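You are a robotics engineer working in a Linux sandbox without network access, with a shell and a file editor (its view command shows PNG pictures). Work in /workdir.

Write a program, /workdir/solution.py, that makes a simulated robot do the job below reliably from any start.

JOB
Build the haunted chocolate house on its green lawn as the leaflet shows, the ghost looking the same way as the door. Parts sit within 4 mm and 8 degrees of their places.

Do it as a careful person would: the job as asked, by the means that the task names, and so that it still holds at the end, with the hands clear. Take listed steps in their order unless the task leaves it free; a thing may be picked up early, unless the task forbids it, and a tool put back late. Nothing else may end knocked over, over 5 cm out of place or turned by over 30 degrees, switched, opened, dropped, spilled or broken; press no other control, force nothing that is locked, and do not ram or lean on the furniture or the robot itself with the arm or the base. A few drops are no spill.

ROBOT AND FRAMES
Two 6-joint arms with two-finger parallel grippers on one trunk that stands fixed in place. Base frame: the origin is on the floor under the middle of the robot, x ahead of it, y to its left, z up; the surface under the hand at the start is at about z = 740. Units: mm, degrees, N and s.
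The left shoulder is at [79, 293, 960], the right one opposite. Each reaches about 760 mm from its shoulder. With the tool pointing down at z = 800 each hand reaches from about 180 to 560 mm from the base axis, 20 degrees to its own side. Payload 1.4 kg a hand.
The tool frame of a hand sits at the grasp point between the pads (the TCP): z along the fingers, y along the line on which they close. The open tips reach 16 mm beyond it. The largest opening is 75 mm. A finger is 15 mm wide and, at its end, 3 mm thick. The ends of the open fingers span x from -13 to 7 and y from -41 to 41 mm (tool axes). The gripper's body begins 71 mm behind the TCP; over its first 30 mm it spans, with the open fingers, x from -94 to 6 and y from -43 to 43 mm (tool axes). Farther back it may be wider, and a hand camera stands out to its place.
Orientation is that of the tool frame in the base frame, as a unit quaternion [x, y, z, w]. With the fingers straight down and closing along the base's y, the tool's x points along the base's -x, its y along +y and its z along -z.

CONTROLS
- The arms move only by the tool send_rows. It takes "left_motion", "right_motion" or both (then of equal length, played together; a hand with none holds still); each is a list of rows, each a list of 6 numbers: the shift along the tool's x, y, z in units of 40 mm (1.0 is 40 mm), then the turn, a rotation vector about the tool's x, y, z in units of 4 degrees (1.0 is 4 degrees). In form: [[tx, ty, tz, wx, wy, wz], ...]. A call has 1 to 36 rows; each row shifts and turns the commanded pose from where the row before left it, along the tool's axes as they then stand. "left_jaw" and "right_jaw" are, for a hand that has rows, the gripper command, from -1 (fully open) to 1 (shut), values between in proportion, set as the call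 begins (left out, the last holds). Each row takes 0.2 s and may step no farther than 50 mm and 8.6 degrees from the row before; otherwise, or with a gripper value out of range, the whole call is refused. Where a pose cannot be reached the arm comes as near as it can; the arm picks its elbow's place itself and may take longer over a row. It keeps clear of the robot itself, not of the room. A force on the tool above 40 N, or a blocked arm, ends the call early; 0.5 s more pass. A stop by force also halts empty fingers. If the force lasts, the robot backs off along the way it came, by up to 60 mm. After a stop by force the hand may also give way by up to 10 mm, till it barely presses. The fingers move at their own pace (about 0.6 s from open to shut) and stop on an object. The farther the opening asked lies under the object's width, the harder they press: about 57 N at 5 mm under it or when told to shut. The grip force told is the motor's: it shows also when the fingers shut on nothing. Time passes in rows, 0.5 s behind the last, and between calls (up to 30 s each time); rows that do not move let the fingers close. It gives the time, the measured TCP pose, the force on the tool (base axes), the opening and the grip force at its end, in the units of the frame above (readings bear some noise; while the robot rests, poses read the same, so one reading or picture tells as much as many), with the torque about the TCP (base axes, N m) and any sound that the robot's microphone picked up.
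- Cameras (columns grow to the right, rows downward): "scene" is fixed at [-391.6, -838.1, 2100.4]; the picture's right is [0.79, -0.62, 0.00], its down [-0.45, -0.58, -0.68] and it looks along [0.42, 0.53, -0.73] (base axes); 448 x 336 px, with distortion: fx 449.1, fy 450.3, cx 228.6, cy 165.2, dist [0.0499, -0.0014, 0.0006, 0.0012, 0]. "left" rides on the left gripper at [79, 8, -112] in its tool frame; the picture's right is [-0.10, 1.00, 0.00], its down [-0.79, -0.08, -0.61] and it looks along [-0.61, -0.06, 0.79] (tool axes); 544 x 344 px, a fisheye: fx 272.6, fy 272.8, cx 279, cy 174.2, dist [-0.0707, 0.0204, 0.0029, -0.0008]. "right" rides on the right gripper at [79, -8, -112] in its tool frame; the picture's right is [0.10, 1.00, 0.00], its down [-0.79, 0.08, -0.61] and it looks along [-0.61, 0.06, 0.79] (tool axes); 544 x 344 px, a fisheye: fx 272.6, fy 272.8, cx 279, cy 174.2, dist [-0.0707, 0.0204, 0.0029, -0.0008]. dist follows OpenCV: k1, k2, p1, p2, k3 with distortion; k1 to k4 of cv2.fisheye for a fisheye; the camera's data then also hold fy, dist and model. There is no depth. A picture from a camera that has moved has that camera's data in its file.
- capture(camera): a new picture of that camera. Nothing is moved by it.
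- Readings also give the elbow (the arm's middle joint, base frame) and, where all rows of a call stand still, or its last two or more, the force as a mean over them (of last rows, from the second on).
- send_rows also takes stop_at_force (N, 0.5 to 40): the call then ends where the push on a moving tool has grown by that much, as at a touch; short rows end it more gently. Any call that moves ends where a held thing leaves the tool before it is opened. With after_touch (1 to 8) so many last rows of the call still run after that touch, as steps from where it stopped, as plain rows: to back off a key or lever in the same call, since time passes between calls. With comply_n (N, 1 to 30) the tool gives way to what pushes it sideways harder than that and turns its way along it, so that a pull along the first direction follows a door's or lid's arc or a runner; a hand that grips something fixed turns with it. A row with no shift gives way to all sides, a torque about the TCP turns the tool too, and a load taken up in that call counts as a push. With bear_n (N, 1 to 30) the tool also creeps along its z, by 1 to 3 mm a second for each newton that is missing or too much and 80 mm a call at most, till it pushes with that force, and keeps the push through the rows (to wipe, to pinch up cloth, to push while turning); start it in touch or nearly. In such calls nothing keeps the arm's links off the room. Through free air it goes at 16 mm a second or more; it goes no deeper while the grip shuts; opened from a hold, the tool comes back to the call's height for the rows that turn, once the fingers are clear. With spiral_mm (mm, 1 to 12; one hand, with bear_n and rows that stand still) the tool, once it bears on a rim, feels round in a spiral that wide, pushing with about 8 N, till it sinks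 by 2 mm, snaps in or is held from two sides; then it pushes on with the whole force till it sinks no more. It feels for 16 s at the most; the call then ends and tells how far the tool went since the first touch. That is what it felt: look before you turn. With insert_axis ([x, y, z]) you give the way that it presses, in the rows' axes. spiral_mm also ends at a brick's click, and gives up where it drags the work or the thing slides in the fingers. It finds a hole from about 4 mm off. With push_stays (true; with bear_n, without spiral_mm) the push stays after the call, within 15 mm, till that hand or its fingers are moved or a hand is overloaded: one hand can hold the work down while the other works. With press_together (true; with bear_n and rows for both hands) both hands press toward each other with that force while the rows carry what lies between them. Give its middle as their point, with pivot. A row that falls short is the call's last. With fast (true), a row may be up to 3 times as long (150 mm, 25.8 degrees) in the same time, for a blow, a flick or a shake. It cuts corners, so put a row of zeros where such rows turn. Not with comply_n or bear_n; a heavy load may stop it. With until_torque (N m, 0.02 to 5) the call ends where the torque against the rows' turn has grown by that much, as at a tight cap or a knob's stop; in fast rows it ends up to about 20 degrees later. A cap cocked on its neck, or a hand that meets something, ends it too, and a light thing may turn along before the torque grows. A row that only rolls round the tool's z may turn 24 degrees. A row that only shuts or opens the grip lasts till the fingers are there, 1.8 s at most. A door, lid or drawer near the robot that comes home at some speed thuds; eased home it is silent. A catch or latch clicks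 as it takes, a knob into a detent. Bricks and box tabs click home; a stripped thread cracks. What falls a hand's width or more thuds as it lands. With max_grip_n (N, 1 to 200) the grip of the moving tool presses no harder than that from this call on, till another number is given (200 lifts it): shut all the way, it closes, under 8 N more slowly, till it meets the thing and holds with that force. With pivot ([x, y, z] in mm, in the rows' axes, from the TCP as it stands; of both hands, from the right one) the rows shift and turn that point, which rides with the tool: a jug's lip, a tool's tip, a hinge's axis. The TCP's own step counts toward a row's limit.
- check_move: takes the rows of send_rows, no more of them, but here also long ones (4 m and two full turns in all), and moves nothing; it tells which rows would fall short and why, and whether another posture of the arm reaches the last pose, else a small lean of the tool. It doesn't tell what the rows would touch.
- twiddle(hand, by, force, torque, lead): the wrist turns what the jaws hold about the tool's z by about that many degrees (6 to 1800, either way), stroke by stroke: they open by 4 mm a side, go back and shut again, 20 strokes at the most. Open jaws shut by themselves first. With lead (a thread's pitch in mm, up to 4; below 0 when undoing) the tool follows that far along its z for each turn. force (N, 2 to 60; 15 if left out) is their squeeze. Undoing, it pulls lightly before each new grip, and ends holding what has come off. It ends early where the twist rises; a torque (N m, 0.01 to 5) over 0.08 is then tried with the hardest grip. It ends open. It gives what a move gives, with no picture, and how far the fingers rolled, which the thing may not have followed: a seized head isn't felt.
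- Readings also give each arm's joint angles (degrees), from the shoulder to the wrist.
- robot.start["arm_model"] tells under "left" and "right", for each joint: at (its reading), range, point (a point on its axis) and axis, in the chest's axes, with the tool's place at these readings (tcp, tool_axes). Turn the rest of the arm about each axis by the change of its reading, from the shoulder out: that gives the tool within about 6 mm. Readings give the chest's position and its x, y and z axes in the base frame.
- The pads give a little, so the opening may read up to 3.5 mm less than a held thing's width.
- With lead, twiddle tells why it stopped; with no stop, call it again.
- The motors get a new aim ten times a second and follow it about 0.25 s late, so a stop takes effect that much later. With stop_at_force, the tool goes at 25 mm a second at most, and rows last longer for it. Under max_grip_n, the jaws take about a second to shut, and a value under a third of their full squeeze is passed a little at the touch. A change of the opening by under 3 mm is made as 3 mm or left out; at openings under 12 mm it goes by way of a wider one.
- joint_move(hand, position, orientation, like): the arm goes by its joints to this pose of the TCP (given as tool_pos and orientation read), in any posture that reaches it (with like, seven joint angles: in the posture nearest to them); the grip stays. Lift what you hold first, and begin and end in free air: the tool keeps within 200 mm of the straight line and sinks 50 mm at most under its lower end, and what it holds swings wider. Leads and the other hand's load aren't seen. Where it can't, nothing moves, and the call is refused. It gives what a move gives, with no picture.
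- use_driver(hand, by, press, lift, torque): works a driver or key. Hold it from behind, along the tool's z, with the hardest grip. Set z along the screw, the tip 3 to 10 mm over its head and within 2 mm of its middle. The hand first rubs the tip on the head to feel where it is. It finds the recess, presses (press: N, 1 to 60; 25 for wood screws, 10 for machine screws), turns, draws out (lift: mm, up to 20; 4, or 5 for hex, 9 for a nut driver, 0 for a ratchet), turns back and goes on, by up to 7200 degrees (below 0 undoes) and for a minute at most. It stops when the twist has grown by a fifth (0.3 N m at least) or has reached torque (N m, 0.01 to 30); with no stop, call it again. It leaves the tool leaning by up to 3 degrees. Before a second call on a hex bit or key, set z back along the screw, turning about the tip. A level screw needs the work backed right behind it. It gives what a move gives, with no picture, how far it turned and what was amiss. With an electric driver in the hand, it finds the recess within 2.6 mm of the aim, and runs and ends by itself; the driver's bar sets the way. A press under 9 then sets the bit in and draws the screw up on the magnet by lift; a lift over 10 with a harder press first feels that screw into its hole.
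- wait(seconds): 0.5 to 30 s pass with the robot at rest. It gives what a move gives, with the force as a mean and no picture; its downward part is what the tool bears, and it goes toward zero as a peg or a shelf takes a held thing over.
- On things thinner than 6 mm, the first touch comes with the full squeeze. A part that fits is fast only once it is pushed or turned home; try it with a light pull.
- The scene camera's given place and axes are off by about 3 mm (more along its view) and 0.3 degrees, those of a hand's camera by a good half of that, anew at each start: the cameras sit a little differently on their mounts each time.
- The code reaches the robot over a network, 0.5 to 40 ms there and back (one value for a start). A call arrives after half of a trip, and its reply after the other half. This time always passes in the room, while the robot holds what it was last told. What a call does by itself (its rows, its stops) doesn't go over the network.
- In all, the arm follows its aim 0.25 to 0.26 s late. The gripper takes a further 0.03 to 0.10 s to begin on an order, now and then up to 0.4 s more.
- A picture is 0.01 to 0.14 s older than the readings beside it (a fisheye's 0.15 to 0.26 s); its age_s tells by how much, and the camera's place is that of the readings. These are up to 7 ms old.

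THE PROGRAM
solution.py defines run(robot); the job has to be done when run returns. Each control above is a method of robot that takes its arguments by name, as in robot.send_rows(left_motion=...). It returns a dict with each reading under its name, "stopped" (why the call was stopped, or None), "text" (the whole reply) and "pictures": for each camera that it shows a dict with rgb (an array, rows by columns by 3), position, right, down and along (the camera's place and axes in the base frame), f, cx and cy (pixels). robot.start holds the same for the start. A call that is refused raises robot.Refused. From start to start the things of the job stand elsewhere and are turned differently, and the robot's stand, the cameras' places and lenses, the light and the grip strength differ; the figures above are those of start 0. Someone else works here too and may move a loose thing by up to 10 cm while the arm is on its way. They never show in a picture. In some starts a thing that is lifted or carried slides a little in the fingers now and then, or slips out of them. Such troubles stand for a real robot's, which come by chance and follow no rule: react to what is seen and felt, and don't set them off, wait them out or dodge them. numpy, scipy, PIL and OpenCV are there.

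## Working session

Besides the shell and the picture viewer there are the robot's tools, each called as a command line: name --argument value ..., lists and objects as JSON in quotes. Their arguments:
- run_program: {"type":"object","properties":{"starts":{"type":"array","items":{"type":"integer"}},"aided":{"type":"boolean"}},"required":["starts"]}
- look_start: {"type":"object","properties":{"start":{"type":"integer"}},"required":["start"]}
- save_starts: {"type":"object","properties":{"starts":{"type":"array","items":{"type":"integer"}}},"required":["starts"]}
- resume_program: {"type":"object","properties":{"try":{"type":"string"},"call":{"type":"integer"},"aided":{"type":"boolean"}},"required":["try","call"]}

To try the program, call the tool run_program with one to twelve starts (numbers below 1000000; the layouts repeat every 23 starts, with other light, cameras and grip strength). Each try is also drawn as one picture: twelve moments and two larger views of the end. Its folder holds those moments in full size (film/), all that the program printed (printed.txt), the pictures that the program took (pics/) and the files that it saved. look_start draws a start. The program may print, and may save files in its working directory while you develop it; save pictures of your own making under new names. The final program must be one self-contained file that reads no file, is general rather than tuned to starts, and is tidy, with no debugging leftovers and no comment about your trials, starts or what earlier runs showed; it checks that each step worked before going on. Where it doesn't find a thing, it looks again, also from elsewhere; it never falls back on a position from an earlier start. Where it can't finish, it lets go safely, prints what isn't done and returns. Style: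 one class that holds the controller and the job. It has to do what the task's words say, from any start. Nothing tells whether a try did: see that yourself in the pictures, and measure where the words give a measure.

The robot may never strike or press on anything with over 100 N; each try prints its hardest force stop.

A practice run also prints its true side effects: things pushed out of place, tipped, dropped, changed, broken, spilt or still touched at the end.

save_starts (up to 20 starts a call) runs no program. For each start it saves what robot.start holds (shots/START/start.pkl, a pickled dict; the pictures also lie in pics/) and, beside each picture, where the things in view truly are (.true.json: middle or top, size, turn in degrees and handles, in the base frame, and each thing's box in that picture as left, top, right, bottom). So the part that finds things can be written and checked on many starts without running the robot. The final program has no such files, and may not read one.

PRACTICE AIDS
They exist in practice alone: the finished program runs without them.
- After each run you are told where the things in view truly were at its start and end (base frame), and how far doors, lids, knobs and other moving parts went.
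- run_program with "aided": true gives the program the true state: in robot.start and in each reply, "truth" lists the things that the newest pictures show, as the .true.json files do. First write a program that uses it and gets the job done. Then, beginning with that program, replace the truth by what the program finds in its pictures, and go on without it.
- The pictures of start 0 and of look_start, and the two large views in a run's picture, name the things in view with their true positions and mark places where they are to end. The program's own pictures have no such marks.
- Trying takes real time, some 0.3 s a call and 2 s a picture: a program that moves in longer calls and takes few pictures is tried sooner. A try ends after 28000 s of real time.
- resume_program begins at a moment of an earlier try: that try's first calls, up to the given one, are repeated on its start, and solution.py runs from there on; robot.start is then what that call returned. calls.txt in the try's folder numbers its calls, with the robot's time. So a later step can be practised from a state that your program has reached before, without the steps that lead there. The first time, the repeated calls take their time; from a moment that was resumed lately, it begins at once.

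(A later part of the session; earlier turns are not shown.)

```bash
cd /workdir && cat src/p2.py
```

```text
# ---------------------------------------------------------------- the job

RACK = (('tombstone', -28, -96), ('tombstone', 28, -96), ('side wall', 0, -48), ('side wall', 0, 0),
        ('door gable', 0, 48), ('moon gable', 0, 96))
LOOSE = ('roof', 'tower', 'spire', 'ghost', 'pumpkin')
TRAYS = ('lawn', 'block')
ROUND = ('tower', 'spire', 'ghost', 'pumpkin')
WORK_AREA = (170, 800), (-520, 640)
LEAFLET_AREA = (620, 960), (-200, 480)
SURVEY = ((560, -330, -20), (330, -330, 20), (330, -60, 30), (580, -60, 20),
          (580, 170, -20), (330, 170, -30), (380, 430, 40), (580, 420, -10))
RESTS = {}

# The leaflet's steps: each part with its place (x, y, z, heading) on the lawn; the spire's is on the tower.
STEPS = (('side wall', (-76, 22, 6, 90)), ('side wall', (26, 22, 6, 90)), ('moon gable', (-25, 63, 6, 0)),
         ('door gable', (-25, -19, 6, 0)), ('roof', (-25, 22, 65.3, 0)), ('tower', (80, 32, 6, 0)),
         ('spire', (0, 0, 109, 0)), ('tombstone', (-54, -60, 6, 0)), ('tombstone', (-96, -60, 6, 0)),
         ('pumpkin', (28, -56, 6, 0)), ('ghost', (88, -48, 6, 0)))

# Half the width and the depth of each tab or peg.
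FOOT = {'side wall': (26, 10), 'moon gable': (40, 10), 'door gable': (40, 10), 'tombstone': (13, 10),
        'tower': (20, 10), 'spire': (13.5, 9), 'ghost': (14, 10), 'pumpkin': (11, 10)}

# Grasps: the grasp point, the hand's headings, the width between the pads and a cost.
FACES, EDGES, ALL_ROUND = (0, 180), (90, 270), range(0, 360, 15)
GRASPS = {
    'side wall': [((0, 0, 54), FACES, 8, 0), ((-14, 0, 54), FACES, 8, 0.6), ((14, 0, 54), FACES, 8, 0.6),
                  ((0, 0, 54), EDGES, 72, 4)],
    'moon gable': [((0, 0, 88), FACES, 8, 0)],
    'door gable': [((0, 0, 88), FACES, 8, 0)],
    'tombstone': [((0, 0, 38), FACES, 8, 0), ((0, 0, 47), FACES, 8, 0.7), ((0, 0, 33), EDGES, 30, 0.2)],
    'roof': [((0, 0, 81), EDGES, 19, 0), ((0, 0, 87), FACES, 19, 0.5)],
    'tower': [((0, 0, 100), ALL_ROUND, 40, 0)],
    'spire': [((0, 0, 22), ALL_ROUND, 46, 0)],
    'ghost': [((0, 0, 33), ALL_ROUND, 31, 0)],
    'pumpkin': [((0, 0, 31), ALL_ROUND, 39.5, 0)],
    'block': [((0, -24, 26), FACES, 39, 0)],
    'lawn': [((45.7, 32, 24), EDGES, 30.4, 0), ((-54, -39.5, 24), FACES, 32, 0)],
}
LEANS = range(-72, 73, 8)
OPEN, GRIP = 75.0, 30.0
RISE, DIP, FREE_AIR = 14.0, 5.0, 16.0
WAY_STEPS = np.array([0, 7, 15, 25, 36, 50, 65, 82, 100, 125])
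AROUND = turn(Z, np.arange(0, 360, 30))[:, :3, 0]
PARKED = np.array([-55.0, -15.0, 115.0, 80.0, 90.0, 0.0])
ROW = np.array([40, 40, 40, 4, 4, 4])

FACE = np.array([(-5.5, -13, 43), (5.5, -13, 43), (0, -14.7, 33)])
FACINGS = np.arange(-180, 180, 2.0)
DRIFT = np.array([1.3, 1.3, 1.8, 0.25, 0.25, 0.22])
OUTLINE_ERROR = np.diag(np.square([0.12, 0.12, 0.12, 0.1, 0.1, 0.1]))


def spread(*deviations):
    return np.diag(np.square(deviations, dtype=float))


class Builder:
    """Finds the parts, moves the arms and builds the house."""

    def __init__(self, robot):
        self.robot = robot
        self.reply = robot.start
        self.frames = []
        self.covariance = np.zeros((0, 0))
        self.arms = {hand: self.add_arm(hand) for hand in SIDE}
        self.busy = None
        self.things = []
        self.lawn, self.block, self.leaflet = (self.add_thing(kind) for kind in ('lawn', 'block', 'leaflet'))
        for kind, x, y in RACK:
            self.add_thing(kind, self.block, shift(x, y, 8), spread(0.4, 0.4, 0.1, 0.4, 0.1, 0.3))
        for kind in LOOSE:
            self.add_thing(kind)
        self.steps, self.block_home = [], None
        for kind, spot in STEPS:
            parts = [thing for thing in self.things if thing.kind == kind]
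            part = parts[sum(step[0].kind == kind for step in self.steps)]
            self.steps.append((part, self.steps[-1][0] if kind == 'spire' else self.lawn, spot))

    # ------------------------------------------------------------ what is known: a tree of uncertain frames

    def add_frame(self, parent, pose, covariance, **more):
        size = len(self.covariance)
        frame = Record(parent=parent, pose=pose, span=slice(size, size + 6), arm=None)
        vars(frame).update(more)
        self.covariance = np.pad(self.covariance, (0, 6))
        self.covariance[frame.span, frame.span] = covariance
        self.frames.append(frame)
        return frame

    def add_arm(self, hand):
        tool = self.read_tool(hand)
        arm = Record(hand=hand, command=tool, joints=arm_joints(hand, tool), offsets=np.zeros(6), held=None, grasp=None,
                     gap=self.reply[hand + '_finger_gap'], table=np.array([5.0, 0.26, -0.45], np.float32))
        arm.mount = between(tool, self.camera_pose(self.reply['pictures'][hand]))
        arm.base = self.add_frame(None, np.eye(4), spread(7, 5, 5, 0.4, 0.4, 0.3))
        arm.chain = self.add_frame(arm.base, np.eye(4), spread(*[2.2] * 6), arm=arm)
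        arm.flange = self.add_frame(arm.chain, np.eye(4), spread(3, 2.5, 4, 0.5, 0.5, 0.5))
        arm.tool = self.add_frame(arm.flange, np.eye(4), spread(*DRIFT))
        arm.camera = self.add_frame(arm.tool, arm.mount, spread(1, 1, 1.3, 0.15, 0.15, 0.15))
        return arm

    def add_thing(self, kind, parent=None, pose=None, covariance=0.0):
        thing = self.add_frame(parent, pose, covariance, kind=kind, number=len(self.things), shape=MODELS[kind],
                               support=0.0, shown=0, missed=False, face=np.zeros(len(FACINGS)))
        self.things.append(thing)
        return thing

    def read_tool(self, hand):
        pose = shift(*self.reply[hand + '_tool_pos'])
        pose[:3, :3] = Rotation.from_quat(self.reply[hand + '_orientation']).as_matrix()
        return pose

    @staticmethod
    def camera_pose(picture):
        pose = shift(*picture['position'])
        pose[:3, :3] = Rotation.from_matrix(np.array([picture[k] for k in ('right', 'down', 'along')]).T).as_matrix()
        return pose

    def locate(self, frame):
        """A frame's pose in the room, and the small step in the room's axes that each error gives it."""
        if frame is None:
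            return np.eye(4), np.zeros((6, len(self.covariance)))
        pose, rates = self.locate(frame.parent)
        if frame.arm:
            arm = frame.arm
            *joints, pose = pose @ np.array(arm_frames(arm.hand, arm.joints + arm.offsets))
            rates[:, frame.span] = np.transpose([adjoint(joint)[:, 3 + axis] for joint, axis in zip(joints, JOINT_AXES)])
            rates[:, frame.span] *= joint_signs(arm.hand)
        else:
            pose = pose @ frame.pose
            rates[:, frame.span] = adjoint(pose)
        return pose, rates

    def place(self, frame):
        if frame is None:
            return np.eye(4)
        own = arm_frames(frame.arm.hand, frame.arm.joints + frame.arm.offsets)[-1] if frame.arm else frame.pose
        return self.place(frame.parent) @ own

    def relative(self, base, frame):
        """A frame's pose in another, and the small step in its own axes that each error gives it."""
        (base_pose, base_rates), (pose, rates) = self.locate(base), self.locate(frame)
        return between(base_pose, pose), adjoint(np.linalg.inv(pose)) @ (rates - base_rates)

    def known(self, frame):
        return frame is None or (frame.pose is not None and self.known(frame.parent))

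    def family(self, thing):
        return [thing] + [member for child in self.things if child.parent is thing for member in self.family(child)]

    def correct(self, errors):
        for frame in self.frames:
            if frame.arm:
                frame.arm.offsets = frame.arm.offsets + errors[frame.span]
            elif frame.pose is not None and errors[frame.span].any():
                frame.pose = frame.pose @ as_pose(errors[frame.span])

    def remember(self):
        return ([(frame.parent, frame.pose) for frame in self.frames], [arm.offsets for arm in self.arms.values()],
                self.covariance.copy())

    def restore(self, memory):
        for frame, (parent, pose) in zip(self.frames, memory[0]):
            frame.parent, frame.pose = parent, pose
        for arm, offsets in zip(self.arms.values(), memory[1]):
            arm.offsets = offsets
        self.covariance = memory[2].copy()

    def loosen(self, frame, covariance):
        self.covariance[frame.span, frame.span] += covariance

    def reset(self, frame, parent, pose, covariance):
        frame.parent, frame.pose = parent, pose
        self.covariance[frame.span] = self.covariance[:, frame.span] = 0
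        self.loosen(frame, covariance)

    def hand_over(self, thing, parent):
        """Makes a thing move with another frame from now on."""
        thing.pose, rates = self.relative(parent, thing)
        thing.parent = parent
        change = np.eye(len(self.covariance))
        change[thing.span] = rates
        self.covariance = change @ self.covariance @ change.T

    def follow(self, arm, joints):
        """Takes new joint readings. The part of the arm's error that holds for one posture fades as the arm moves."""
        moved = length(joints - arm.joints)
        kept = np.exp(-moved / 60) * (0.7 + 0.3 * np.exp(-moved))
        arm.joints = joints
        arm.tool.pose = as_pose(kept * as_step(arm.tool.pose))
        self.covariance[arm.tool.span] *= kept
        self.covariance[:, arm.tool.span] *= kept
        self.loosen(arm.tool, spread(*DRIFT) * (1 - kept ** 2))

    # ------------------------------------------------------------ seeing

    def make_view(self, arm, picture):
        self.follow(arm, arm_joints(arm.hand, self.camera_pose(picture) @ np.linalg.inv(arm.mount)))
        rgb = picture['rgb'].astype(np.float32)
        view = Record(arm=arm, joints=arm.joints, lens=picture, rgb=rgb,
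                      gripper=model(*[(body, 'black') for body in gripper_bodies(arm.gap, 2.0)]))
        shade = shades(cv2.GaussianBlur(rgb, (0, 0), 0.8))
        view.table = self.table_shade(view, shade)
        shade -= view.table
        odds = np.stack([likeness(shade, colour) ** 7 / COLOUR_VOLUME[colour] for colour in COLOUR.values()])
        view.odds = odds / (odds.sum(0) + 2.0)
        return view

    def table_shade(self, view, shade):
        """The commonest light wooden shade where the table should show; it gives the picture's exposure and cast."""
        height, width = shade.shape[:2]
        pixels = np.stack(np.meshgrid(np.arange(4, width, 8), np.arange(4, height, 8)), -1).reshape(-1, 2)
        rays, camera = to_rays(view.lens, pixels), self.place(view.arm.camera)
        heading = rays @ camera[:3, :3].T
        spots = camera[:3, 3] + heading * ((TABLE - camera[2, 3]) / np.minimum(heading[:, 2], -0.01))[:, None]
        values = shade[pixels[:, 1], pixels[:, 0]]
        bare = ((np.abs(spots[:, 0] - 450) < 250) & (np.abs(spots[:, 1]) < 650) & (rays[:, 2] > 0.55)
                & np.isinf(self.cast(view, rays)[0]) & (values[:, 1] > 0.05) & (values[:, 2] < -0.25) & (values[:, 0] > 4.3))
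        if bare.sum() >= 20:
            values = values[bare]
            alike = length((values[:, None, 1:] - values[:, 1:]) / (0.03, 0.05)) < 1
            values = values[alike[alike.sum(1).argmax()]]
            view.arm.table = np.r_[np.percentile(values[:, 0], 70), values[:, 1:].mean(0)].astype(np.float32)
        return view.arm.table

    def cast(self, view, rays):
        """The depth, the colour and the number of the thing that each ray meets first (-1: none, or the gripper)."""
        camera = self.place(view.arm.camera)
        depth, _ = first_hits(view.gripper, np.linalg.inv(view.arm.camera.pose), rays)
        colour, owner = np.where(np.isinf(depth), -1, COLOUR['black']), np.full(len(rays), -1)
        for number, thing in enumerate(self.things):
            if self.known(thing):
                reach, piece = first_hits(thing.shape, between(camera, self.place(thing)), rays)
                nearer = reach < depth
                depth[nearer], colour[nearer], owner[nearer] = reach[nearer], thing.shape.colours[piece[nearer]], number
        return depth, colour, owner

    def outline(self, view, things, spacing=4.0):
        """The points where the picture should show a border between two colours on these things."""
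        camera, parts = self.place(view.arm.camera), []
        for thing in things:
            pose = between(camera, self.place(thing))
            points, pixels, normals, piece, crease = contour(thing.shape, pose, view.lens, spacing)
            wall = ((pixels - to_pixels(view.lens, apply(pose, points - [0, 0, 10]))) * normals).sum(1)
            parts.append((np.full(len(points), thing.number), points, pixels, normals, crease, wall,
                          thing.shape.colours[piece], length(apply(pose, points))))
        owner, points, pixels, normals, crease, wall, inner, depth = map(np.concatenate, zip(*parts))
        framed = ((pixels > 5) & (pixels < np.array(view.rgb.shape[1::-1]) - 6)).all(1) & (inner != COLOUR['wood'])
        framed &= length(pixels - (view.lens['cx'], view.lens['cy'])) < 268
        framed &= (inner != COLOUR['hole']) | (wall < 0.3) | (wall > 2.5)  # a sliver of a hole's wall blurs its rim
        line = Record(owner=owner, crease=crease, points=points, pixels=pixels, normals=normals, inner=inner, depth=depth)
        line = self.select(line, framed)
        probes = line.pixels + np.array([-2.0, 0.7, 2.5])[:, None, None] * line.normals
        depth, colour, owner = (values.reshape(3, -1) for values in self.cast(view, to_rays(view.lens, probes.reshape(-1, 2))))
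        line.outer = np.where(colour[2] == COLOUR['wood'], -1, colour[2])
        own = (owner[0] == line.owner) & (colour[0] == line.inner)
        free = ((colour[1:] != line.inner) & ((depth[1:] > line.depth - 3) | (owner[1:] == line.owner))).all(0)
        free = np.where(line.crease, (owner[2] == line.owner) & (np.abs(depth[1] - line.depth) < 3), free)
        return self.select(line, own & free & (colour[1] == colour[2]) & (colour[2] != COLOUR['black']))

    @staticmethod
    def select(line, chosen):
        return Record(**{name: values[chosen] for name, values in vars(line).items()})

    def members(self, view, line):
        """For each thing on an outline: the thing, its points' places in the outline, its pose and its error rates."""
        for number in np.unique(line.owner):
            thing = self.things[number]
            yield (thing, line.owner == number, *self.relative(view.arm.camera, thing))

    def align(self, view, line):
        """Searches the likely errors, the most telling first, for those that lay an outline on its colours.

        Returns them with the match (up to 1).
        """
        line = self.select(line, np.unique(np.linspace(0, len(line.owner) - 1, 120).astype(int)))
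        rates = np.zeros((len(line.owner), 2, len(self.covariance)))
        for _, own, pose, errors in self.members(view, line):
            rates[own] = pixel_rates(view.lens, pose, line.points[own]) @ errors
        across = (rates * line.normals[..., None]).sum(1)
        sizes, shapes = np.linalg.eigh(across @ self.covariance @ across.T)
        sizes, shapes = np.sqrt(np.maximum(sizes[:-7:-1], 1e-9)), shapes[:, :-7:-1]
        modes = self.covariance @ across.T @ shapes / sizes
        moves, sizes = rates @ modes, sizes / np.sqrt(len(shapes))
        hollow = line.inner == COLOUR['hole']
        colour, normals = np.where(hollow, line.outer, line.inner), np.where(hollow[:, None], -line.normals, line.normals)
        height, width = view.rgb.shape[:2]

        def match(amounts, apart):
            pixels = line.pixels + np.einsum('pak,nk->npa', moves, amounts)
            total = 0
            for offset in (-apart, -apart / 2, apart / 2, apart):
                column, row = np.moveaxis(np.rint(pixels + offset * normals).astype(int), -1, 0)
                total = total - np.sign(offset) * view.odds[colour, row.clip(0, height - 1), column.clip(0, width - 1)]
            return total.mean(1) / 2 - 0.006 * (amounts ** 2).sum(1)

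        amounts = np.zeros(len(sizes))
        rough = float(np.clip(1.5 * sizes[2], 3, 10))
        for pair, apart, span in (([0, 1], rough, 3.3), ([2, 3], rough, 3.0), ([0, 1], 4, 1.0), ([4, 5], 3, 3.0),
                                  ([2, 3], 3, 1.0), ([0, 1], 3, 0.3)):
            counts = np.minimum(span * sizes[pair] / (apart / 3), 22).astype(int)
            trials = np.tile(amounts, ((2 * counts + 1).prod(), 1))
            trials[:, pair] += list(itertools.product(*(np.linspace(-span, span, 2 * n + 1) * (n > 0) for n in counts)))
            amounts = trials[match(trials, apart).argmax()]
        return modes @ amounts, match(amounts[None], 3)[0]

    def fit(self, view, things):
        """Updates everything with the edges of these things. Returns the share of their outline that was met."""
        for thing in things:
            thing.support, thing.shown = 0.0, 0
        line = self.outline(view, things)
        if len(line.owner) < 10:
            return None
        errors, _ = self.align(view, line)
        self.correct(errors)
        size = len(errors)
        for reach in (6, 3, 2):
            line = self.outline(view, things)
            if len(line.owner) < 10:
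                return 0.0
            misses, quality = find_edges(view, line.pixels, line.normals, line.inner, line.outer, reach)
            members = [(thing, own, (pixel_rates(view.lens, pose, line.points[own]) * line.normals[own, :, None]).sum(1), rates)
                       for thing, own, pose, rates in self.members(view, line)]
            left, change = misses.copy(), np.zeros(size)
            for tolerance in (reach / 2, reach / 3, reach / 5):
                weights = np.where(quality > 0.08, quality, 0) / (1 + (left / tolerance) ** 2) ** 2 / 0.35 ** 2
                information, pull = np.zeros((size, size)), np.zeros(size)
                for _, own, across, rates in members:
                    weighted = across.T * weights[own]
                    damping = np.linalg.inv(np.eye(6) + weighted @ across @ OUTLINE_ERROR)
                    information += rates.T @ damping @ weighted @ across @ rates
                    pull += rates.T @ damping @ weighted @ misses[own]
                after = np.linalg.solve(np.eye(size) + self.covariance @ information, self.covariance)
                change = after @ (pull + information @ errors) - errors
                for _, own, across, rates in members:
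                    left[own] = misses[own] - across @ rates @ change
            self.correct(change)
            errors = errors + change
        self.covariance = (after + after.T) / 2
        met = (quality > 0.12) & (np.abs(left) < 1.0)
        for thing, own, _, _ in members:
            thing.support, thing.shown = met[own].mean(), own.sum()
        view.fits = getattr(view, 'fits', []) + [(line, misses, quality, left)]
        return met.mean()

    def try_fit(self, view, thing, enough=0.5, slack=None):
        """Fits a thing and all that it carries; keeps the result only if enough of the outline is met."""
        memory = self.remember()
        if slack is not None:
            self.loosen(thing, slack)
        support = self.fit(view, self.family(thing))
        if support is None or support < enough:
            self.restore(memory)
        elif thing.kind == 'ghost':
            self.read_face(view, thing)
        return support

    def read_face(self, view, ghost):
        """Adds up, for every way that the ghost may look, how dark the places of its eyes and mouth are."""
        pose = between(self.place(view.arm.camera), self.place(ghost))
        spots = apply(turn(Z, FACINGS), FACE)
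        outward = unit(spots * [1, 1, 0]) @ pose[:3, :3].T
        seen = apply(pose, spots)
        depth, _, owner = self.cast(view, unit(seen).reshape(-1, 3))
        facing = -(unit(seen) * outward).sum(-1)
        weight = np.clip(4 * facing - 0.6, 0, 1) * (owner == ghost.number).reshape(facing.shape)
        bright = cv2.GaussianBlur(shades(view.rgb)[..., 0], (0, 0), max(0.5, 350 / length(pose[:3, 3])))
        above, centre, below = (sample(bright, to_pixels(view.lens, apply(pose, spots + [0, 0, z]))) for z in (5.5, 0, -5.5))
        pixels = to_pixels(view.lens, seen)
        weight *= ((pixels > 5) & (pixels < np.array(bright.shape[::-1]) - 6)).all(-1)
        ghost.face += (weight * (np.clip(np.minimum(above, below) - centre, 0, 0.8) - 0.04)).sum(1)

    def candidates(self, thing, views):
        """Poses on the table at which the thing's colours show in these views, the best first."""
        members = [(member.shape, between(self.place(thing), self.place(member))) for member in self.family(thing)]
        inside = np.vstack([apply(pose, (corners + corners.mean(0)) / 2) for shape, pose in members
                            for corners, colour in shape.pieces[:shape.bodies] if colour != 'wood'])
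        corners = np.vstack([apply(pose, shape.corners) for shape, pose in members])
        colours = sorted({colour for shape, _ in members for colour in shape.colours} - {COLOUR['wood']})
        thing.pose = None
        maps = []
        for view in views:
            self.follow(view.arm, view.joints)
            rows, columns = np.mgrid[1:view.rgb.shape[0]:3, 1:view.rgb.shape[1]:3]
            pixels = np.c_[columns.ravel(), rows.ravel()]
            _, colour, _ = self.cast(view, to_rays(view.lens, pixels))
            bare = ((colour < 0) & (length(pixels - (view.lens['cx'], view.lens['cy'])) < 268)).reshape(rows.shape)
            odds = cv2.blur(view.odds[colours].sum(0), (3, 3))[rows, columns]
            maps.append((np.linalg.inv(self.place(view.arm.camera)), view.lens, np.pad(np.dstack([odds * bare, bare]),
                                                                                       ((1, 1), (1, 1), (0, 0)))))
        found = []
        for rest in RESTS.get(thing.kind, [np.eye(4)]):
            inner, outer = apply(rest, inside), apply(rest, corners)
            inner = inner[np.linspace(0, len(inner) - 1, 16).astype(int)]
            outer = outer[(outer @ AROUND.T).argmax(0)]
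            outer = outer * [1, 1, 0] + [0, 0, inner[:, 2].mean()] + AROUND * (8 + 0.2 * (outer * AROUND).sum(1))[:, None]
            stride = 0.22 * np.ptp(outer[:, :2], axis=0).min() if thing.kind in ROUND else 0.12 * np.ptp(outer[:, :2], axis=0).min()
            area = LEAFLET_AREA if thing is self.leaflet else WORK_AREA
            grid = np.stack(np.meshgrid(np.arange(*area[0], stride), np.arange(*area[1], stride), TABLE), -1).reshape(-1, 3)
            for yaw in self.yaws(thing, rest, 30):
                points = (grid[:, None] + apply(turn(Z, yaw), np.vstack([inner, outer]))).astype(np.float32)
                total = sum(sample(image.astype(np.float32), (to_pixels(lens, apply(camera.astype(np.float32), points)) + 2) / 3)
                            for camera, lens, image in maps)
                within, without = total[:, :len(inner)].sum(1), total[:, len(inner):].sum(1)
                score = within[:, 0] / (within[:, 1] + 0.3 * len(inner)) - without[:, 0] / (without[:, 1] + 1)
                found += [(score[k], shift(*grid[k]) @ turn(Z, yaw), rest, stride) for k in np.argsort(-score)[:40]]
        best = []
        for score, stand, rest, stride in sorted(found, key=lambda entry: -entry[0]):
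            if score > 0.08 and all(length((stand - other)[:3, 3]) > 3 * stride or rest is not other_rest
                                    for other, other_rest, _ in best):
                best.append((stand, rest, stride))
        return best[:4]

    def yaws(self, thing, rest, step):
        if thing is self.leaflet:
            return np.arange(-120, -59, step)
        upright = rest[2, 2] > 0.99
        return np.arange(0, 1 if thing.kind in ROUND and upright else 180 if thing.kind == 'roof' and upright else 360, step)

    def suppose(self, thing, stand, rest, stride):
        """Puts a thing on the table in the mind, about a stride from where it may be."""
        spin = 0 if thing.kind in ROUND and rest[2, 2] > 0.99 else 7
        carry = adjoint(np.linalg.inv(rest))
        self.reset(thing, None, stand @ rest, carry @ spread(stride, stride, 0.3, 0.1, 0.1, spin) @ carry.T)
        thing.face = np.zeros(len(FACINGS))

    def seek(self, thing, views):
        """Finds a thing on the table in these views. It stays unknown unless its outline is met well."""
        thing.parent, thing.pose = None, np.eye(4)
        guesses = self.candidates(thing, views)
        blank, best = self.remember(), (0.0, None, None)
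        for stand, rest, stride in guesses:
            self.suppose(thing, stand, rest, stride)
            sizes = []
            for view in views:
                self.follow(view.arm, view.joints)
                sizes.append(len(self.outline(view, self.family(thing)).owner))
            ranked = [views[k] for k in np.argsort(sizes)[::-1] if sizes[k] >= 12]
            if not ranked:
                continue
            self.follow(ranked[0].arm, ranked[0].joints)
            matches = []
            for yaw in self.yaws(thing, rest, 15):
                self.suppose(thing, shift(*stand[:3, 3]) @ turn(Z, yaw), rest, stride)
                line = self.outline(ranked[0], self.family(thing), spacing=7.0)
                if len(line.owner) >= 6:
                    errors, match = self.align(ranked[0], line)
                    matches.append((match, thing.pose @ as_pose(errors[thing.span] * [1, 1, 0, 0, 0, 1]) if rest[2, 2] > 0.99
                                    else thing.pose))
            for _, pose in sorted(matches, key=lambda entry: -entry[0])[:3]:
                self.suppose(thing, pose @ np.linalg.inv(rest), rest, stride)
                met = shown = 0
                for view in ranked[:5]:
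                    self.follow(view.arm, view.joints)
                    support = self.try_fit(view, thing, 0.55)
                    count = sum(member.shown for member in self.family(thing))
                    met, shown = met + (support or 0) * count, shown + count
                if met / (shown + 8) > best[0]:
                    best = met / (shown + 8), self.remember(), thing.face
                self.restore(blank)
            self.restore(blank)
            if best[0] > 0.7:
                break
        thing.trust = best[0]
        if best[0] > 0.5:
            self.restore(best[1])
            thing.face, thing.missed = best[2], False
        else:
            self.restore(blank)
        for arm in self.arms.values():
            self.follow(arm, arm_joints(arm.hand, self.read_tool(arm.hand)))
        return thing.pose is not None
```

```bash
cd /workdir && cat src/p3.py
```

```text
    def look(self, arm):
        """Takes a picture and follows every thing that it should show. Notes those that are not where they were."""
        view = self.make_view(arm, self.robot.capture(camera=arm.hand)['pictures'][arm.hand])
        for thing in self.things:
            if thing.parent is None and thing.pose is not None:
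                support = self.try_fit(view, thing)
                if support is not None and support < 0.5:
                    support = self.try_fit(view, thing, 0.6, self.slack(thing))
                    thing.missed = (support or 0) < 0.3 and sum(member.shown for member in self.family(thing)) > 25
                elif support is not None:
                    thing.missed = False
        if arm.held:
            self.see_held(view, arm.held)
        return view

    def see_held(self, view, thing):
        """Fits the held thing where it was, or where it has slid if that meets clearly more of its outline."""
        before = self.remember()
        support = self.try_fit(view, thing, 0.3) or 0
        if support < 0.9:
            shown, steady = thing.shown, self.remember()
            self.restore(before)
            if (self.try_fit(view, thing, 0.5, self.slack(thing)) or 0) < max(0.5, support + 0.15):
                self.restore(steady)
                thing.support, thing.shown = support, shown

    def slack(self, thing):
        """How a thing may have slid, on the table or between the fingers."""
        if thing.parent is None:
            axes = np.kron(np.eye(2), thing.pose[:3, :3].T)
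            return axes @ spread(6, 6, 0, 0, 0, 0 if thing.kind in ROUND else 4) @ axes.T
        axes = adjoint(np.linalg.inv(thing.pose))
        return axes @ spread(5, 0.5, 5, 0.5, 8, 0.5) @ axes.T

    # ------------------------------------------------------------ planning

    def joints_for(self, arm, tools):
        """The joint readings at which the tool truly has these poses."""
        nominal = np.linalg.inv(arm.base.pose) @ tools @ np.linalg.inv(arm.flange.pose @ arm.tool.pose)
        return arm_joints(arm.hand, nominal) - arm.offsets

    def tool_at(self, arm, joints):
        return arm.base.pose @ arm_frames(arm.hand, joints + arm.offsets)[-1] @ arm.flange.pose @ arm.tool.pose

    def obstacles(self, *without):
        """All that stands about, as models with their poses."""
        left_out = {member.number for thing in (*without, *(arm.held for arm in self.arms.values())) if thing
                    for member in self.family(thing)}
        found = [(LEAFLET_SPACE if thing is self.leaflet else thing.shape, self.place(thing))
                 for thing in self.things if self.known(thing) and thing.number not in left_out]
        if self.leaflet.pose is None:
            found.append((UNSEEN_LEAFLET, np.eye(4)))
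        if self.lawn.pose is None or self.block.pose is None:
            found.append((UNSEEN_SPACE, np.eye(4)))
        return found + [(ROBOT_SLAB, np.eye(4))]

    def bulk(self, thing, pose):
        """A thing at a pose as obstacles to the fingers; they may reach into a tray's holes."""
        return [(member.shape, pose @ between(self.place(thing), self.place(member)))
                for member in self.family(thing) if member.kind not in TRAYS]

    @staticmethod
    def load(thing, pose):
        """Points on a thing that lies in the hand at this pose."""
        return apply(pose, SKINS[thing.kind]) if thing else np.zeros((0, 3))

    def clearance(self, arm, joints, gap, obstacles, load=np.zeros((0, 3))):
        """The room left about the arm and its load in each of these postures."""
        frames = arm.base.pose @ np.array(arm_frames(arm.hand, joints + arm.offsets))
        elbow, bend, wrist = frames[2:5, :, :3, 3]
        links = np.stack([(elbow + bend) / 2, (elbow + 3 * bend) / 4, bend, wrist, wrist + 40 * frames[4, :, :3, 0]], 1)
        hand = np.vstack([HAND[:, :3] + HAND[:, 4:] * [0, gap / 2, 0], load])
        points = np.concatenate([links, apply(self.tool_at(arm, joints), hand)], 1)
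        return (distances(obstacles, points) - np.r_[[42] * 5, HAND[:, 3], np.zeros(len(load))]).min(1)

    def way_out(self, arm, tool, gap, obstacles, load=np.zeros((0, 3)), upright=False):
        """The best straight way from a pose into free air, as its cost and its shift; None if there is none."""
        up, back = np.array([0, 0, 1.0]), -tool[:3, 2]
        aside = np.vstack([0.2 * AROUND[::3], 0.6 * AROUND])
        headings = unit(np.vstack([up, back, up + back, up + aside] if not upright else [up]))
        poses = np.tile(tool, (len(headings), len(WAY_STEPS), 1, 1))
        poses[..., :3, 3] += headings[:, None] * WAY_STEPS[:, None]
        joints = self.joints_for(arm, poses)
        reached = np.minimum.accumulate(joint_room(joints), axis=1) > 1
        if not reached.any():
            return None
        clear = np.full(reached.shape, -FAR)
        clear[reached] = self.clearance(arm, joints[reached], gap, obstacles, load)
        ways = []
        for heading, room, postures in zip(headings, clear, joints):
            safe = np.minimum.accumulate(room) > min(room[0], 3) - 0.4
            for k in np.flatnonzero(safe & (room >= FREE_AIR) & (WAY_STEPS >= 35)):
                cost = (6 / (room[1:k + 1].clip(0, 12) + 1)).sum() / 5 + 1 - heading[2] + abs(WAY_STEPS[k] - 65) / 150
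                ways.append((cost, heading * WAY_STEPS[k], postures[k]))
        for cost, way, posture in sorted(ways, key=lambda way: way[0])[:25]:
            if self.in_free_air(arm, posture, gap, obstacles, load):
                return cost, way
        return None

    def in_free_air(self, arm, posture, gap, obstacles, load):
        """Whether the shoulder can lift the hand clear of everything from here."""
        lifted = posture - np.outer([0, 2, 4, 7, 10, 14, 19], [0, 1, 0, 0, 0, 0])
        return self.clearance(arm, lifted, gap, obstacles, load).min() >= FREE_AIR - 2

    def opening(self, arm, thing, pose, grasp):
        """The opening that leaves the fingers most room about a thing at this pose, and that room."""
        joints, others = self.joints_for(arm, pose @ grasp.pose)[None], self.obstacles(thing)
        own = self.bulk(thing, pose)
        gaps = np.minimum(grasp.width + np.array([6] if thing.kind in TRAYS else [24, 16, 10, 6]), OPEN)
        rooms = [min(self.clearance(arm, joints, gap, others)[0] - 1.5, self.clearance(arm, joints, gap, own)[0] + 0.5,
                     (gap - grasp.width) / 2) + gap / 100 for gap in gaps]
        if self.clearance(arm, joints, grasp.width, others)[0] < 2.5:
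            return gaps[0], 0.0
        return gaps[np.argmax(rooms)], max(rooms)

    def berth(self, arm, thing, pose, grasp):
        """How a hand comes to a thing at this pose and leaves, empty and loaded; None if it can't."""
        tool = pose @ grasp.pose
        joint_margin = joint_room(self.joints_for(arm, tool))
        if not joint_margin > 2:
            return None
        gap, room = self.opening(arm, thing, pose, grasp)
        if room < 1.5:
            return None
        others, dragged = self.obstacles(thing), thing.kind in TRAYS
        empty = self.way_out(arm, tool, gap, others + self.bulk(thing, pose), upright=dragged)
        loaded = empty if dragged else empty and self.way_out(arm, shift(z=RISE) @ tool, grasp.width, others,
                                                              self.load(thing, np.linalg.inv(grasp.pose)))
        if not loaded:
            return None
        return Record(gap=gap, empty=empty[1], loaded=loaded[1], cost=3 / room + 8 / joint_margin + empty[0] + loaded[0])

    @staticmethod
    def grasps(thing):
        return [Record(pose=shift(x, y, z) @ turn(Z, heading) @ turn(Y, lean) @ DOWN, width=width,
                       cost=cost + (lean / 35) ** 2)
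                for (x, y, z), headings, width, cost in GRASPS[thing.kind] for heading in headings for lean in LEANS]

    def plan(self, thing, pose, goals, margin=3.0):
        """The best hand and grasp to take a thing from a pose to one of the goals; None if there is none."""
        grasps, options = self.grasps(thing), []
        poses = np.array([grasp.pose for grasp in grasps])
        for arm in self.arms.values():
            tools = np.array([pose, *goals])[:, None] @ poses
            rooms = np.minimum(*(joint_room(self.joints_for(arm, shift(z=z) @ tools)) for z in (0, 2 * RISE)))
            for goal, k in zip(*np.nonzero(np.minimum(rooms[0], rooms[1:]) > margin)):
                cost = grasps[k].cost + 8 / rooms[0, k] + 8 / rooms[1 + goal, k] + 0.3 * (arm is not self.busy)
                options.append((cost, arm.hand, k, goal))
        berths, plans, tried = {}, [], set()
        for cost, hand, k, goal in sorted(options):
            arm, ends = self.arms[hand], []
            if len(plans) >= 6 or len(berths) > 400 or plans and len(berths) > 80:
                break
            if (hand, k) in tried:
                continue
            for end in (goals[goal], pose):
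                key = hand, np.round(end @ poses[k], 1).tobytes()
                if key not in berths:
                    berths[key] = self.berth(arm, thing, end, grasps[k])
                if not berths[key]:
                    break
                ends.append(berths[key])
            else:
                tried.add((hand, k))
                plans.append(Record(arm=arm, thing=thing, grasp=grasps[k], start=ends[1],
                                    cost=grasps[k].cost + 0.3 * (arm is not self.busy) + ends[0].cost + ends[1].cost))
        return min(plans, key=lambda plan: plan.cost, default=None)

    def route(self, arm, start, goal):
        """Postures from one in free air to another, over an arch as high as the things between them need."""
        obstacles, load = self.obstacles(), self.load(arm.held, arm.held and arm.held.pose)
        share = np.linspace(0, 1, 41)[:, None]
        weights = np.hstack([(1 - share) ** 3, 3 * share * (1 - share) ** 2, 3 * share ** 2 * (1 - share), share ** 3])
        best = -np.inf, None
        for first, second in ((0, 0), (10, 10), (22, 10), (10, 22), (22, 22), (36, 22), (22, 36), (36, 36), (55, 55)):
            path = weights @ [start, start - [0, first, 0, 0, 0, 0], goal - [0, second, 0, 0, 0, 0], goal]
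            if joint_room(path[1:-1]).min() >= min(0, *joint_room(path[[0, -1]])):
                room = self.clearance(arm, path, arm.gap, obstacles, load)
                spots = self.tool_at(arm, path)[:, :3, 3]
                needed = np.minimum(*(min(room[end], FREE_AIR) - 3 + 0.12 * length(spots - spots[end]) for end in (0, -1)))
                spare = (room - needed.clip(max=25)).min()
                if spare >= 0:
                    return path
                best = max(best, (spare, path), key=lambda entry: entry[0])
        if best[0] < -7:
            raise RuntimeError('there is no clear way')
        return best[1]

    # ------------------------------------------------------------ moving

    def play(self, arm, postures, gap=None, pressing=False, **options):
        """Sends one row for each posture, and takes the readings. Returns how far the tool trails, in its own axes."""
        poses = [arm.command, *arm_frames(arm.hand, np.array(postures))[-1]]
        rows = [(as_step(between(*pair)) / ROW).tolist() for pair in zip(poses, poses[1:])]
        if not np.isfinite(rows).all():
            raise RuntimeError('a pose is out of reach')
        if gap is not None:
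            options[arm.hand + '_jaw'] = float(np.clip(1 - 2 * gap / OPEN, -1, 1))
        for first in range(0, len(rows), 36):
            self.reply = self.robot.send_rows(**{arm.hand + '_motion': rows[first:first + 36]}, **options)
            arm.command, arm.gap = poses[min(first + 36, len(rows))], self.reply[arm.hand + '_finger_gap']
            tool = self.read_tool(arm.hand)
            self.follow(arm, arm_joints(arm.hand, tool))
            lag = as_step(between(arm.command, tool))
            if self.reply['stopped'] or length(lag[:3]) > 25:
                arm.command = tool
                raise RuntimeError('the arm was stopped')
        if not pressing:
            arm.command = arm.command @ as_pose(0.3 * lag)
        return lag

    def posture(self, arm):
        return arm_joints(arm.hand, arm.command)

    @staticmethod
    def paced(arm, path, speed=1.0):
        """Postures a row apart along a path, gentle at both ends. At speed 1 a row is 40 mm or 8 degrees."""
        if not np.isfinite(path).all():
            raise RuntimeError('a pose is out of reach')
        poses = arm_frames(arm.hand, path)[-1]
        steps = np.array([as_step(between(*pair)) for pair in zip(poses, poses[1:])])
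        run = np.r_[0, np.cumsum(np.maximum(length(steps[:, :3]) / 40, length(steps[:, 3:]) / 8) + 1e-6)]
        for count in itertools.count(1):
            pace = np.minimum(np.minimum(np.arange(count), np.arange(count)[::-1]) + 1, 3) / 3
            if pace.sum() * speed >= run[-1]:
                return list(np.transpose([np.interp(np.cumsum(pace) / pace.sum() * run[-1], run, column)
                                          for column in path.T]))

    def straight(self, arm, start, end, speed):
        """Postures a row apart on the straight line between two poses of the tool."""
        step = as_step(between(start, end))
        poses = np.array([start @ as_pose(share * step) for share in np.linspace(0, 1, 12)])
        return self.paced(arm, self.joints_for(arm, poses), speed)

    def slide(self, arm, tool, speed=0.5, **options):
        postures = self.straight(arm, self.tool_at(arm, self.posture(arm)), tool, speed)
        return self.play(arm, postures + postures[-1:], **options)

    def leave(self, arm):
        """Takes the hand, with what it holds, into free air."""
        load, start = self.load(arm.held, arm.held and arm.held.pose), self.posture(arm)
        obstacles, tool = self.obstacles(), self.tool_at(arm, start)
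        if self.in_free_air(arm, start, arm.gap, obstacles, load):
            return
        raised = shift(z=RISE * (self.clearance(arm, start[None], arm.gap, obstacles, load)[0] < 1)) @ tool
        way = self.way_out(arm, raised, arm.gap, obstacles, load)
        end = shift(*(way[1] if way else unit([0, 0, 1] - tool[:3, 2]) * 30)) @ raised
        self.play(arm, self.straight(arm, tool, raised, 0.25) + self.straight(arm, raised, end, 0.5))

    def travel(self, arm, joints, gap=None):
        """Brings an arm to a posture in free air, with the other arm out of its way."""
        if self.busy is not arm:
            idle, self.busy = self.arms[OTHER[arm.hand]], arm
            self.park(idle)
        self.leave(arm)
        postures = self.paced(arm, self.route(arm, self.posture(arm), joints))
        self.play(arm, postures + postures[-1:], gap)

    def park(self, arm):
        self.leave(arm)
        self.play(arm, self.paced(arm, self.route(arm, self.posture(arm), PARKED)))
```

```bash
cd /workdir && cat src/p4.py
```

```text
    # ------------------------------------------------------------ looking about

    def look_at(self, spot, distance, heading=None, lean=0.0):
        """Takes a picture of a spot, if possible looking towards this heading. Returns None if no hand gets there."""
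        options = []
        yaws, leans = (grid.ravel() for grid in np.meshgrid(np.arange(0, 360, 15.0), np.arange(-30, 46, 7.5)))
        for arm in self.arms.values():
            sight = apply(arm.mount, distance * unit(np.array([0, -0.27, 1])))[0]
            joints = self.joints_for(arm, shift(*spot) @ turn(Z, yaws) @ turn(Y, -leans) @ DOWN @ shift(*-sight))
            room = joint_room(joints)
            costs = 10 / room.clip(1) + np.abs(leans - lean) / 20 + length(joints - arm.joints) / 200
            if heading is not None:
                costs += np.abs((yaws - heading + 180) % 360 - 180) / 30
            options += [(costs[k] + 0.6 * (arm is not self.busy) + 9 * bool(arm.held), arm, joints[k])
                        for k in np.flatnonzero(room > 4)]
        obstacles = self.obstacles()
        for _, arm, joints in sorted(options, key=lambda option: option[0]):
            if self.clearance(arm, joints[None], OPEN, obstacles, self.load(arm.held, arm.held and arm.held.pose))[0] > 26:
                self.travel(arm, joints, None if arm.held else OPEN)
                return self.look(arm)
        return None

    def survey(self):
        """Looks over the whole table, from other sides too while a thing is missing."""
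        views = [self.make_view(arm, self.reply['pictures'][arm.hand]) for arm in self.arms.values()]
        wanted = [self.lawn, self.block, *(thing for thing in self.things if thing.kind in LOOSE), self.leaflet]
        for swing in (0, 50, -50):
            for x, y, heading in SURVEY:
                views.append(self.look_at((x, y, TABLE), 350, heading + swing, 15 * (x > 500)))
            views = [view for view in views if view]
            for thing in wanted:
                if thing.pose is None:
                    self.seek(thing, views)
            if all(thing.pose is not None for thing in wanted[:-1]):
                return

    def find(self, thing, views=()):
        """Finds a thing that is not where it was: first near its last place, then all over the table."""
        views = list(views)
        spots = [] if thing.pose is None else [(*self.place(thing)[:2, 3], heading) for heading in (None, 60, -60)]
        if views and self.seek(thing, views):
            return
        thing.parent = thing.pose = None
        for x, y, heading in spots + [(x, y, heading + swing) for swing in (25, -25) for x, y, heading in SURVEY]:
            view = self.look_at((x, y, TABLE), 330, heading)
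            if view:
                views = views[-2:] + [view]
                if self.seek(thing, views):
                    return
        raise RuntimeError(f'the {thing.kind} is not to be seen')

    def find_face(self, ghost):
        """Looks at the ghost from several sides till its face has shown well."""
        for swing in (0, 0, 120, -120, 60, -60, 180):
            if ghost.face.max() > 1.5:
                return
            pose = self.place(ghost)
            front = pose @ turn(Z, FACINGS[ghost.face.argmax()] if ghost.face.max() > 0.2 else swing)
            self.look_at(pose[:3, 3] + [0, 0, 35], 190, np.degrees(np.arctan2(front[1, 1], front[0, 1])), 22)
            if ghost.missed:
                raise RuntimeError('the ghost is not where it was')

    # ------------------------------------------------------------ handling

    def root(self, thing):
        return thing if thing.parent is None else self.root(thing.parent)

    def nudged(self, thing):
        """Allows for a small shift of whatever a thing stands in."""
        if thing is not None:
            self.loosen(self.root(thing), spread(1, 1, 0, 0, 0, 0.5))

    def take(self, plan):
        """Goes to a thing step by step, making sure that it is still there, and grips it."""
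        arm, thing, grasp, way = plan.arm, plan.thing, plan.grasp, plan.start.empty
        root, aimed = self.root(thing), self.place(thing) @ grasp.pose
        self.travel(arm, self.joints_for(arm, shift(*way) @ aimed), plan.start.gap)
        above = apply(self.place(thing), thing.shape.corners)[:, 2].max() + 23 - aimed[2, 3]
        brink, narrow = min(above / way[2], 0.8), plan.start.gap - grasp.width < 9
        shares = [brink] * (4 if narrow else 1) + [0.0]
        while True:
            view = self.look(arm)
            if root.missed:
                self.find(root, [view])
                raise RuntimeError(f'the {root.kind} was moved')
            tool = self.place(thing) @ grasp.pose
            change, aimed = as_step(between(aimed, tool)), tool
            if length(change[:3]) > 14 or length(change[3:]) > 8:
                raise RuntimeError(f'the {root.kind} was moved')
            if not shares:
                break
            beside = between(shift(*(shares[0] * way)) @ tool, self.place(arm.tool))[:3, 3]
            if abs(beside[1]) < 0.6 and length(beside) < 4:
                shares = shares[-1:]
            lag = self.slide(arm, shift(*(shares.pop(0) * way)) @ tool, 0.4, pressing=not shares)
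            if length(lag[:3]) > 5:
                raise RuntimeError(f'the fingers met the {thing.kind}')
        self.play(arm, [self.posture(arm)], 0.0, pressing=True, max_grip_n=GRIP)
        self.nudged(thing.parent)
        if not -4.5 < arm.gap - grasp.width < 3:
            self.play(arm, [self.posture(arm)], plan.start.gap, pressing=True)
            self.loosen(root, self.slack(root))
            raise RuntimeError(f'the fingers missed the {thing.kind}')
        self.hand_over(thing, arm.tool)
        arm.held, arm.grasp = thing, grasp
        unsettled = as_step(thing.pose @ grasp.pose) * [1, 0, 1, 0, 1, thing.kind in ROUND]
        thing.pose = as_pose(unsettled) @ np.linalg.inv(grasp.pose)
        axes = adjoint(np.linalg.inv(thing.pose))
        self.loosen(thing, axes @ spread(0.6, 1.2, 0.6, 0.7, 0.7, 0.7) @ axes.T)

    def check_hold(self, arm):
        """Makes sure that the thing is still between the fingers."""
        thing = arm.held
        if arm.gap < arm.grasp.width - 5.5:
            self.hand_over(thing, None)
            arm.held, thing.missed = None, True
            raise RuntimeError(f'the {thing.kind} slipped out')

    def look_holding(self, arm):
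        self.check_hold(arm)
        self.loosen(arm.held, self.slack(arm.held) / 400)
        return self.look(arm)

    def carry(self, arm, base, seats):
        """Brings the held thing over the best of its seats on a base (None: the table). Returns that seat."""
        thing = arm.held
        self.leave(arm)
        self.check_hold(arm)
        grasp = Record(pose=np.linalg.inv(thing.pose), width=arm.grasp.width)
        berths = [(self.berth(arm, thing, self.place(base) @ seat, grasp), seat) for seat in seats]
        berth, seat = min((pair for pair in berths if pair[0]), key=lambda pair: pair[0].cost, default=(None, None))
        if not berth:
            raise RuntimeError(f'the hand can not bring the {thing.kind} to its place')
        self.travel(arm, self.joints_for(arm, shift(*berth.loaded) @ shift(z=RISE) @ self.place(base) @ seat @ grasp.pose))
        view = self.look_holding(arm)
        if base and self.root(base).missed:
            self.find(self.root(base), [view])
            raise RuntimeError('the lawn was moved')
        return seat

    def insert(self, arm, base, seat):
        """Dips one end of the tab or peg into its hole, leads it to the hole's side, rights it and lets it down."""
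        thing = arm.held
        half, depth = FOOT[thing.kind]
        lean = np.degrees(np.arcsin(min(DIP / (2 * half), 0.2)))

        def tools(steps, way):
            """Poses of the tool for steps of the low end: along, across, height over the seat, lean."""
            return np.array([self.place(base) @ seat @ way @ shift(half + along, across, height) @ turn(Y, tilt)
                             @ shift(-half) @ way.T @ np.linalg.inv(thing.pose) for along, across, height, tilt in steps])

        def ease(way):
            joints = self.joints_for(arm, tools([(-2, 0, depth + 3, lean), (2, 0, depth - 4, lean)], way))
            if not joint_room(joints).min() > 0:
                return -FAR
            return min(self.clearance(arm, joints, arm.gap, self.obstacles()).min(), 10) + min(joint_room(joints).min(), 10)

        closing = np.degrees(np.arctan2(-thing.pose[1, 0], thing.pose[1, 1])) if thing.kind in ROUND else 0
        way = max((turn(Z, closing + extra) for extra in (0, 180)), key=ease)
        for _ in range(2):
            hover = tools([(-2, 0, depth + 4, lean)], way)[0]
            if length(between(hover, self.place(arm.tool))[:3, 3]) > 2.5:
                self.slide(arm, hover, 0.4)
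                self.look_holding(arm)
        wag = np.sin(np.arange(1, 19) * np.pi / 3) * np.linspace(1.2, 2.6, 18)
        steps = [(-2, across, height, lean) for across, height in zip(wag, np.linspace(depth + 2.5, depth - 4, 18))]
        steps += [(along, 0, depth - 4, lean) for along in (-0.5, 1, 2.5, 3)]
        steps += [(3, 0, depth - 4, tilt) for tilt in np.linspace(lean, 0, 5)[1:]]
        steps += [(2, 0, depth - 6, 0), (1, 0, depth - 8, 0), (0, 0, 0, 0), (0, 0, -2, 0), (0, 0, -2, 0)]
        self.play(arm, self.joints_for(arm, tools(steps, way)), pressing=True)
        self.loosen(arm.tool, spread(2, 2, 2, 0.6, 0.6, 0.4))
        self.nudged(base)
        self.look_holding(arm)
        miss = between(self.place(base) @ seat, self.place(thing))
        if miss[2, 3] > 3:
            self.slide(arm, shift(z=RISE) @ self.place(arm.tool), 0.25)
            raise RuntimeError(f'the {thing.kind} did not go in')

    def set_down(self, arm, base, seat):
        """Lowers the held thing onto the table or, the roof, onto the gables."""
        for height in (RISE, -1.5):
            tool = shift(z=height) @ self.place(base) @ seat @ np.linalg.inv(arm.held.pose)
            self.slide(arm, tool, 0.4 if height > 0 else 0.1, pressing=height < 0)
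            if height > 0:
                self.look_holding(arm)

    def let_go(self, arm, base=None, seat=None):
        thing = arm.held
        gap, _ = self.opening(arm, thing, self.place(thing), Record(pose=np.linalg.inv(thing.pose), width=arm.grasp.width))
        self.play(arm, [self.posture(arm)], gap, pressing=True)
        self.hand_over(thing, base)
        arm.held = None
        if thing.kind in FOOT and base:
            turned = as_step(between(seat, thing.pose))[5] * (thing.kind in ROUND)
            self.reset(thing, base, seat @ turn(Z, turned), spread(0.4, 0.4, 0.4, 2, 0.7, 0.5))
        elif base:
            self.loosen(thing, spread(1, 1, 1.5, 1, 1, 1))
        else:
            heading = np.degrees(np.arctan2(thing.pose[1, 0], thing.pose[0, 0]))
            self.suppose(thing, shift(*thing.pose[:2, 3], TABLE) @ turn(Z, heading), np.eye(4), 3.0)
        self.leave(arm)
        self.play(arm, [self.posture(arm)])
        self.look(arm)

    # ------------------------------------------------------------ the job

    @staticmethod
    def alike(thing, pose):
        """All poses in which a thing looks as it does in this one."""
        step = {'door gable': 360, 'ghost': 360}.get(thing.kind, 15 if thing.kind in ROUND else 180)
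        return pose @ turn(Z, np.arange(0, 360, step))

    def seats(self, thing, spot):
        """All poses on its base in which a thing stands right."""
        facing = FACINGS[thing.face.argmax()] if thing.kind == 'ghost' else 0
        return self.alike(thing, shift(*spot[:3]) @ turn(Z, spot[3] - facing))

    def seated(self, thing, base, spot):
        if thing.parent is not base:
            return False
        for seat in self.seats(thing, spot):
            miss = between(seat, thing.pose)
            turned = as_step(miss)[3:] * [1, 1, thing.kind not in ROUND or thing.kind == 'ghost']
            if length(apply(miss, thing.shape.middle) - thing.shape.middle)[0] < 3 and length(turned) < 5:
                return True
        return False

    def is_bare(self, thing, stands, margin):
        """Whether the table has room for a thing at all these poses."""
        sizes = thing.shape.corners.max(0)[:2] + margin
        grid = np.meshgrid(*(np.linspace(-size, size, int(size / 7) + 2) for size in sizes), 5.0)
        points = apply(np.array(stands), np.stack(grid, -1).reshape(-1, 3))
        return distances(self.obstacles(thing), points * [1, 1, 0] + [0, 0, TABLE + 5]).min() > 4.9

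    def hand_on(self, thing, goals):
        """Sets a thing down on the table where a hand can take it on to one of its goals."""
        spots = sorted(itertools.product(range(260, 581, 40), range(-280, 321, 40)), key=lambda s: np.hypot(s[0] - 400, s[1]))
        for spot, heading in itertools.product(spots, {'roof': range(0, 180, 30), 'ghost': range(0, 360, 45)}.get(thing.kind, [0])):
            stands = self.alike(thing, shift(*spot, TABLE) @ turn(Z, heading))
            if self.is_bare(thing, stands[:1], 25) and self.plan(thing, stands[0], goals, 9):
                plan = self.plan(thing, self.place(thing), stands)
                if plan:
                    self.take(plan)
                    self.set_down(plan.arm, None, self.carry(plan.arm, None, stands))
                    return self.let_go(plan.arm)
        raise RuntimeError(f'no hand can bring the {thing.kind} to its place')

    def block_can_slide(self, goal):
        step = as_step(between(self.block.pose, goal))
        return self.is_bare(self.block, [self.block.pose @ as_pose(share * step) for share in (0.3, 0.55, 0.8, 1)], 4)

    def drag_block(self, plan, goal):
        """Slides the block over the table by the web between two empty slots."""
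        self.take(plan)
        tool = goal @ np.linalg.inv(self.block.pose)
        tool[2, 3] = self.place(plan.arm.tool)[2, 3]
        try:
            self.slide(plan.arm, tool, 0.25, pressing=True)
        finally:
            self.let_go(plan.arm)

    def draw_block_near(self, thing):
        """Slides the block as little as it takes to have this part and the gables within reach."""
        start = self.block.pose
        wanted = [(part, self.place(self.lawn) @ self.seats(part, spot)) for part, _, spot in self.steps
                  if part is thing or part.parent is self.block and 'gable' in part.kind]
        moves = itertools.product(range(0, -161, -20), (0, -25, 25, 50), (0, -12, 12, -24, 24, -36, 36))
        for x, y, heading in sorted(moves, key=lambda move: length(np.multiply(move, (1, 1, 2.5))))[1:]:
            goal = shift(x, y) @ start @ turn(Z, heading)
            if not self.block_can_slide(goal):
                continue
            self.block.pose = goal
            served = all(self.plan(part, self.place(part), goals, 7) for part, goals in wanted)
            self.block.pose = start
            plan = served and self.plan(self.block, start, [goal])
            if plan:
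                self.block_home = start if self.block_home is None else self.block_home
                return self.drag_block(plan, goal)
        raise RuntimeError(f'no hand can bring the {thing.kind} to its place')

    def put_block_back(self):
        if self.block_home is not None:
            miss = as_step(between(self.block_home, self.block.pose))
            if length(miss[:2]) > 25 or abs(miss[5]) > 15:
                plan = self.block_can_slide(self.block_home) and self.plan(self.block, self.block.pose, [self.block_home])
                if not plan:
                    raise RuntimeError('the block can not go back')
                self.drag_block(plan, self.block_home)
                return False
        return True

    def advance(self, thing, base, spot):
        """Does the next move that brings a thing nearer to its place."""
        arm = next((arm for arm in self.arms.values() if arm.held is thing), None)
        if arm is None:
            for root in (self.root(thing), self.lawn):
                if root.pose is None or root.missed:
                    self.find(root)
            if thing.kind == 'ghost':
                self.find_face(thing)
            goals = self.place(base) @ self.seats(thing, spot)
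            plan = self.plan(thing, self.place(thing), goals)
            if not plan:
                return self.draw_block_near(thing) if thing.parent is self.block else self.hand_on(thing, goals)
            self.take(plan)
            arm = plan.arm
        seat = self.carry(arm, base, self.seats(thing, spot))
        (self.insert if thing.kind in FOOT else self.set_down)(arm, base, seat)
        self.let_go(arm, base, seat)

    def build(self):
        self.survey()
        for index, (thing, base, spot) in enumerate(self.steps):
            for _ in range(8):
                try:
                    if not self.seated(thing, base, spot):
                        self.advance(thing, base, spot)
                    elif thing.kind != 'door gable' or self.put_block_back():
                        break
                except RuntimeError as trouble:
                    print(trouble)
            if not self.seated(thing, base, spot):
                print('Not done:', ', '.join(part.kind for part, _, _ in self.steps[index:]))
                break
        for arm in self.arms.values():
            self.park(arm)


def run(robot):
    Builder(robot).build()
```

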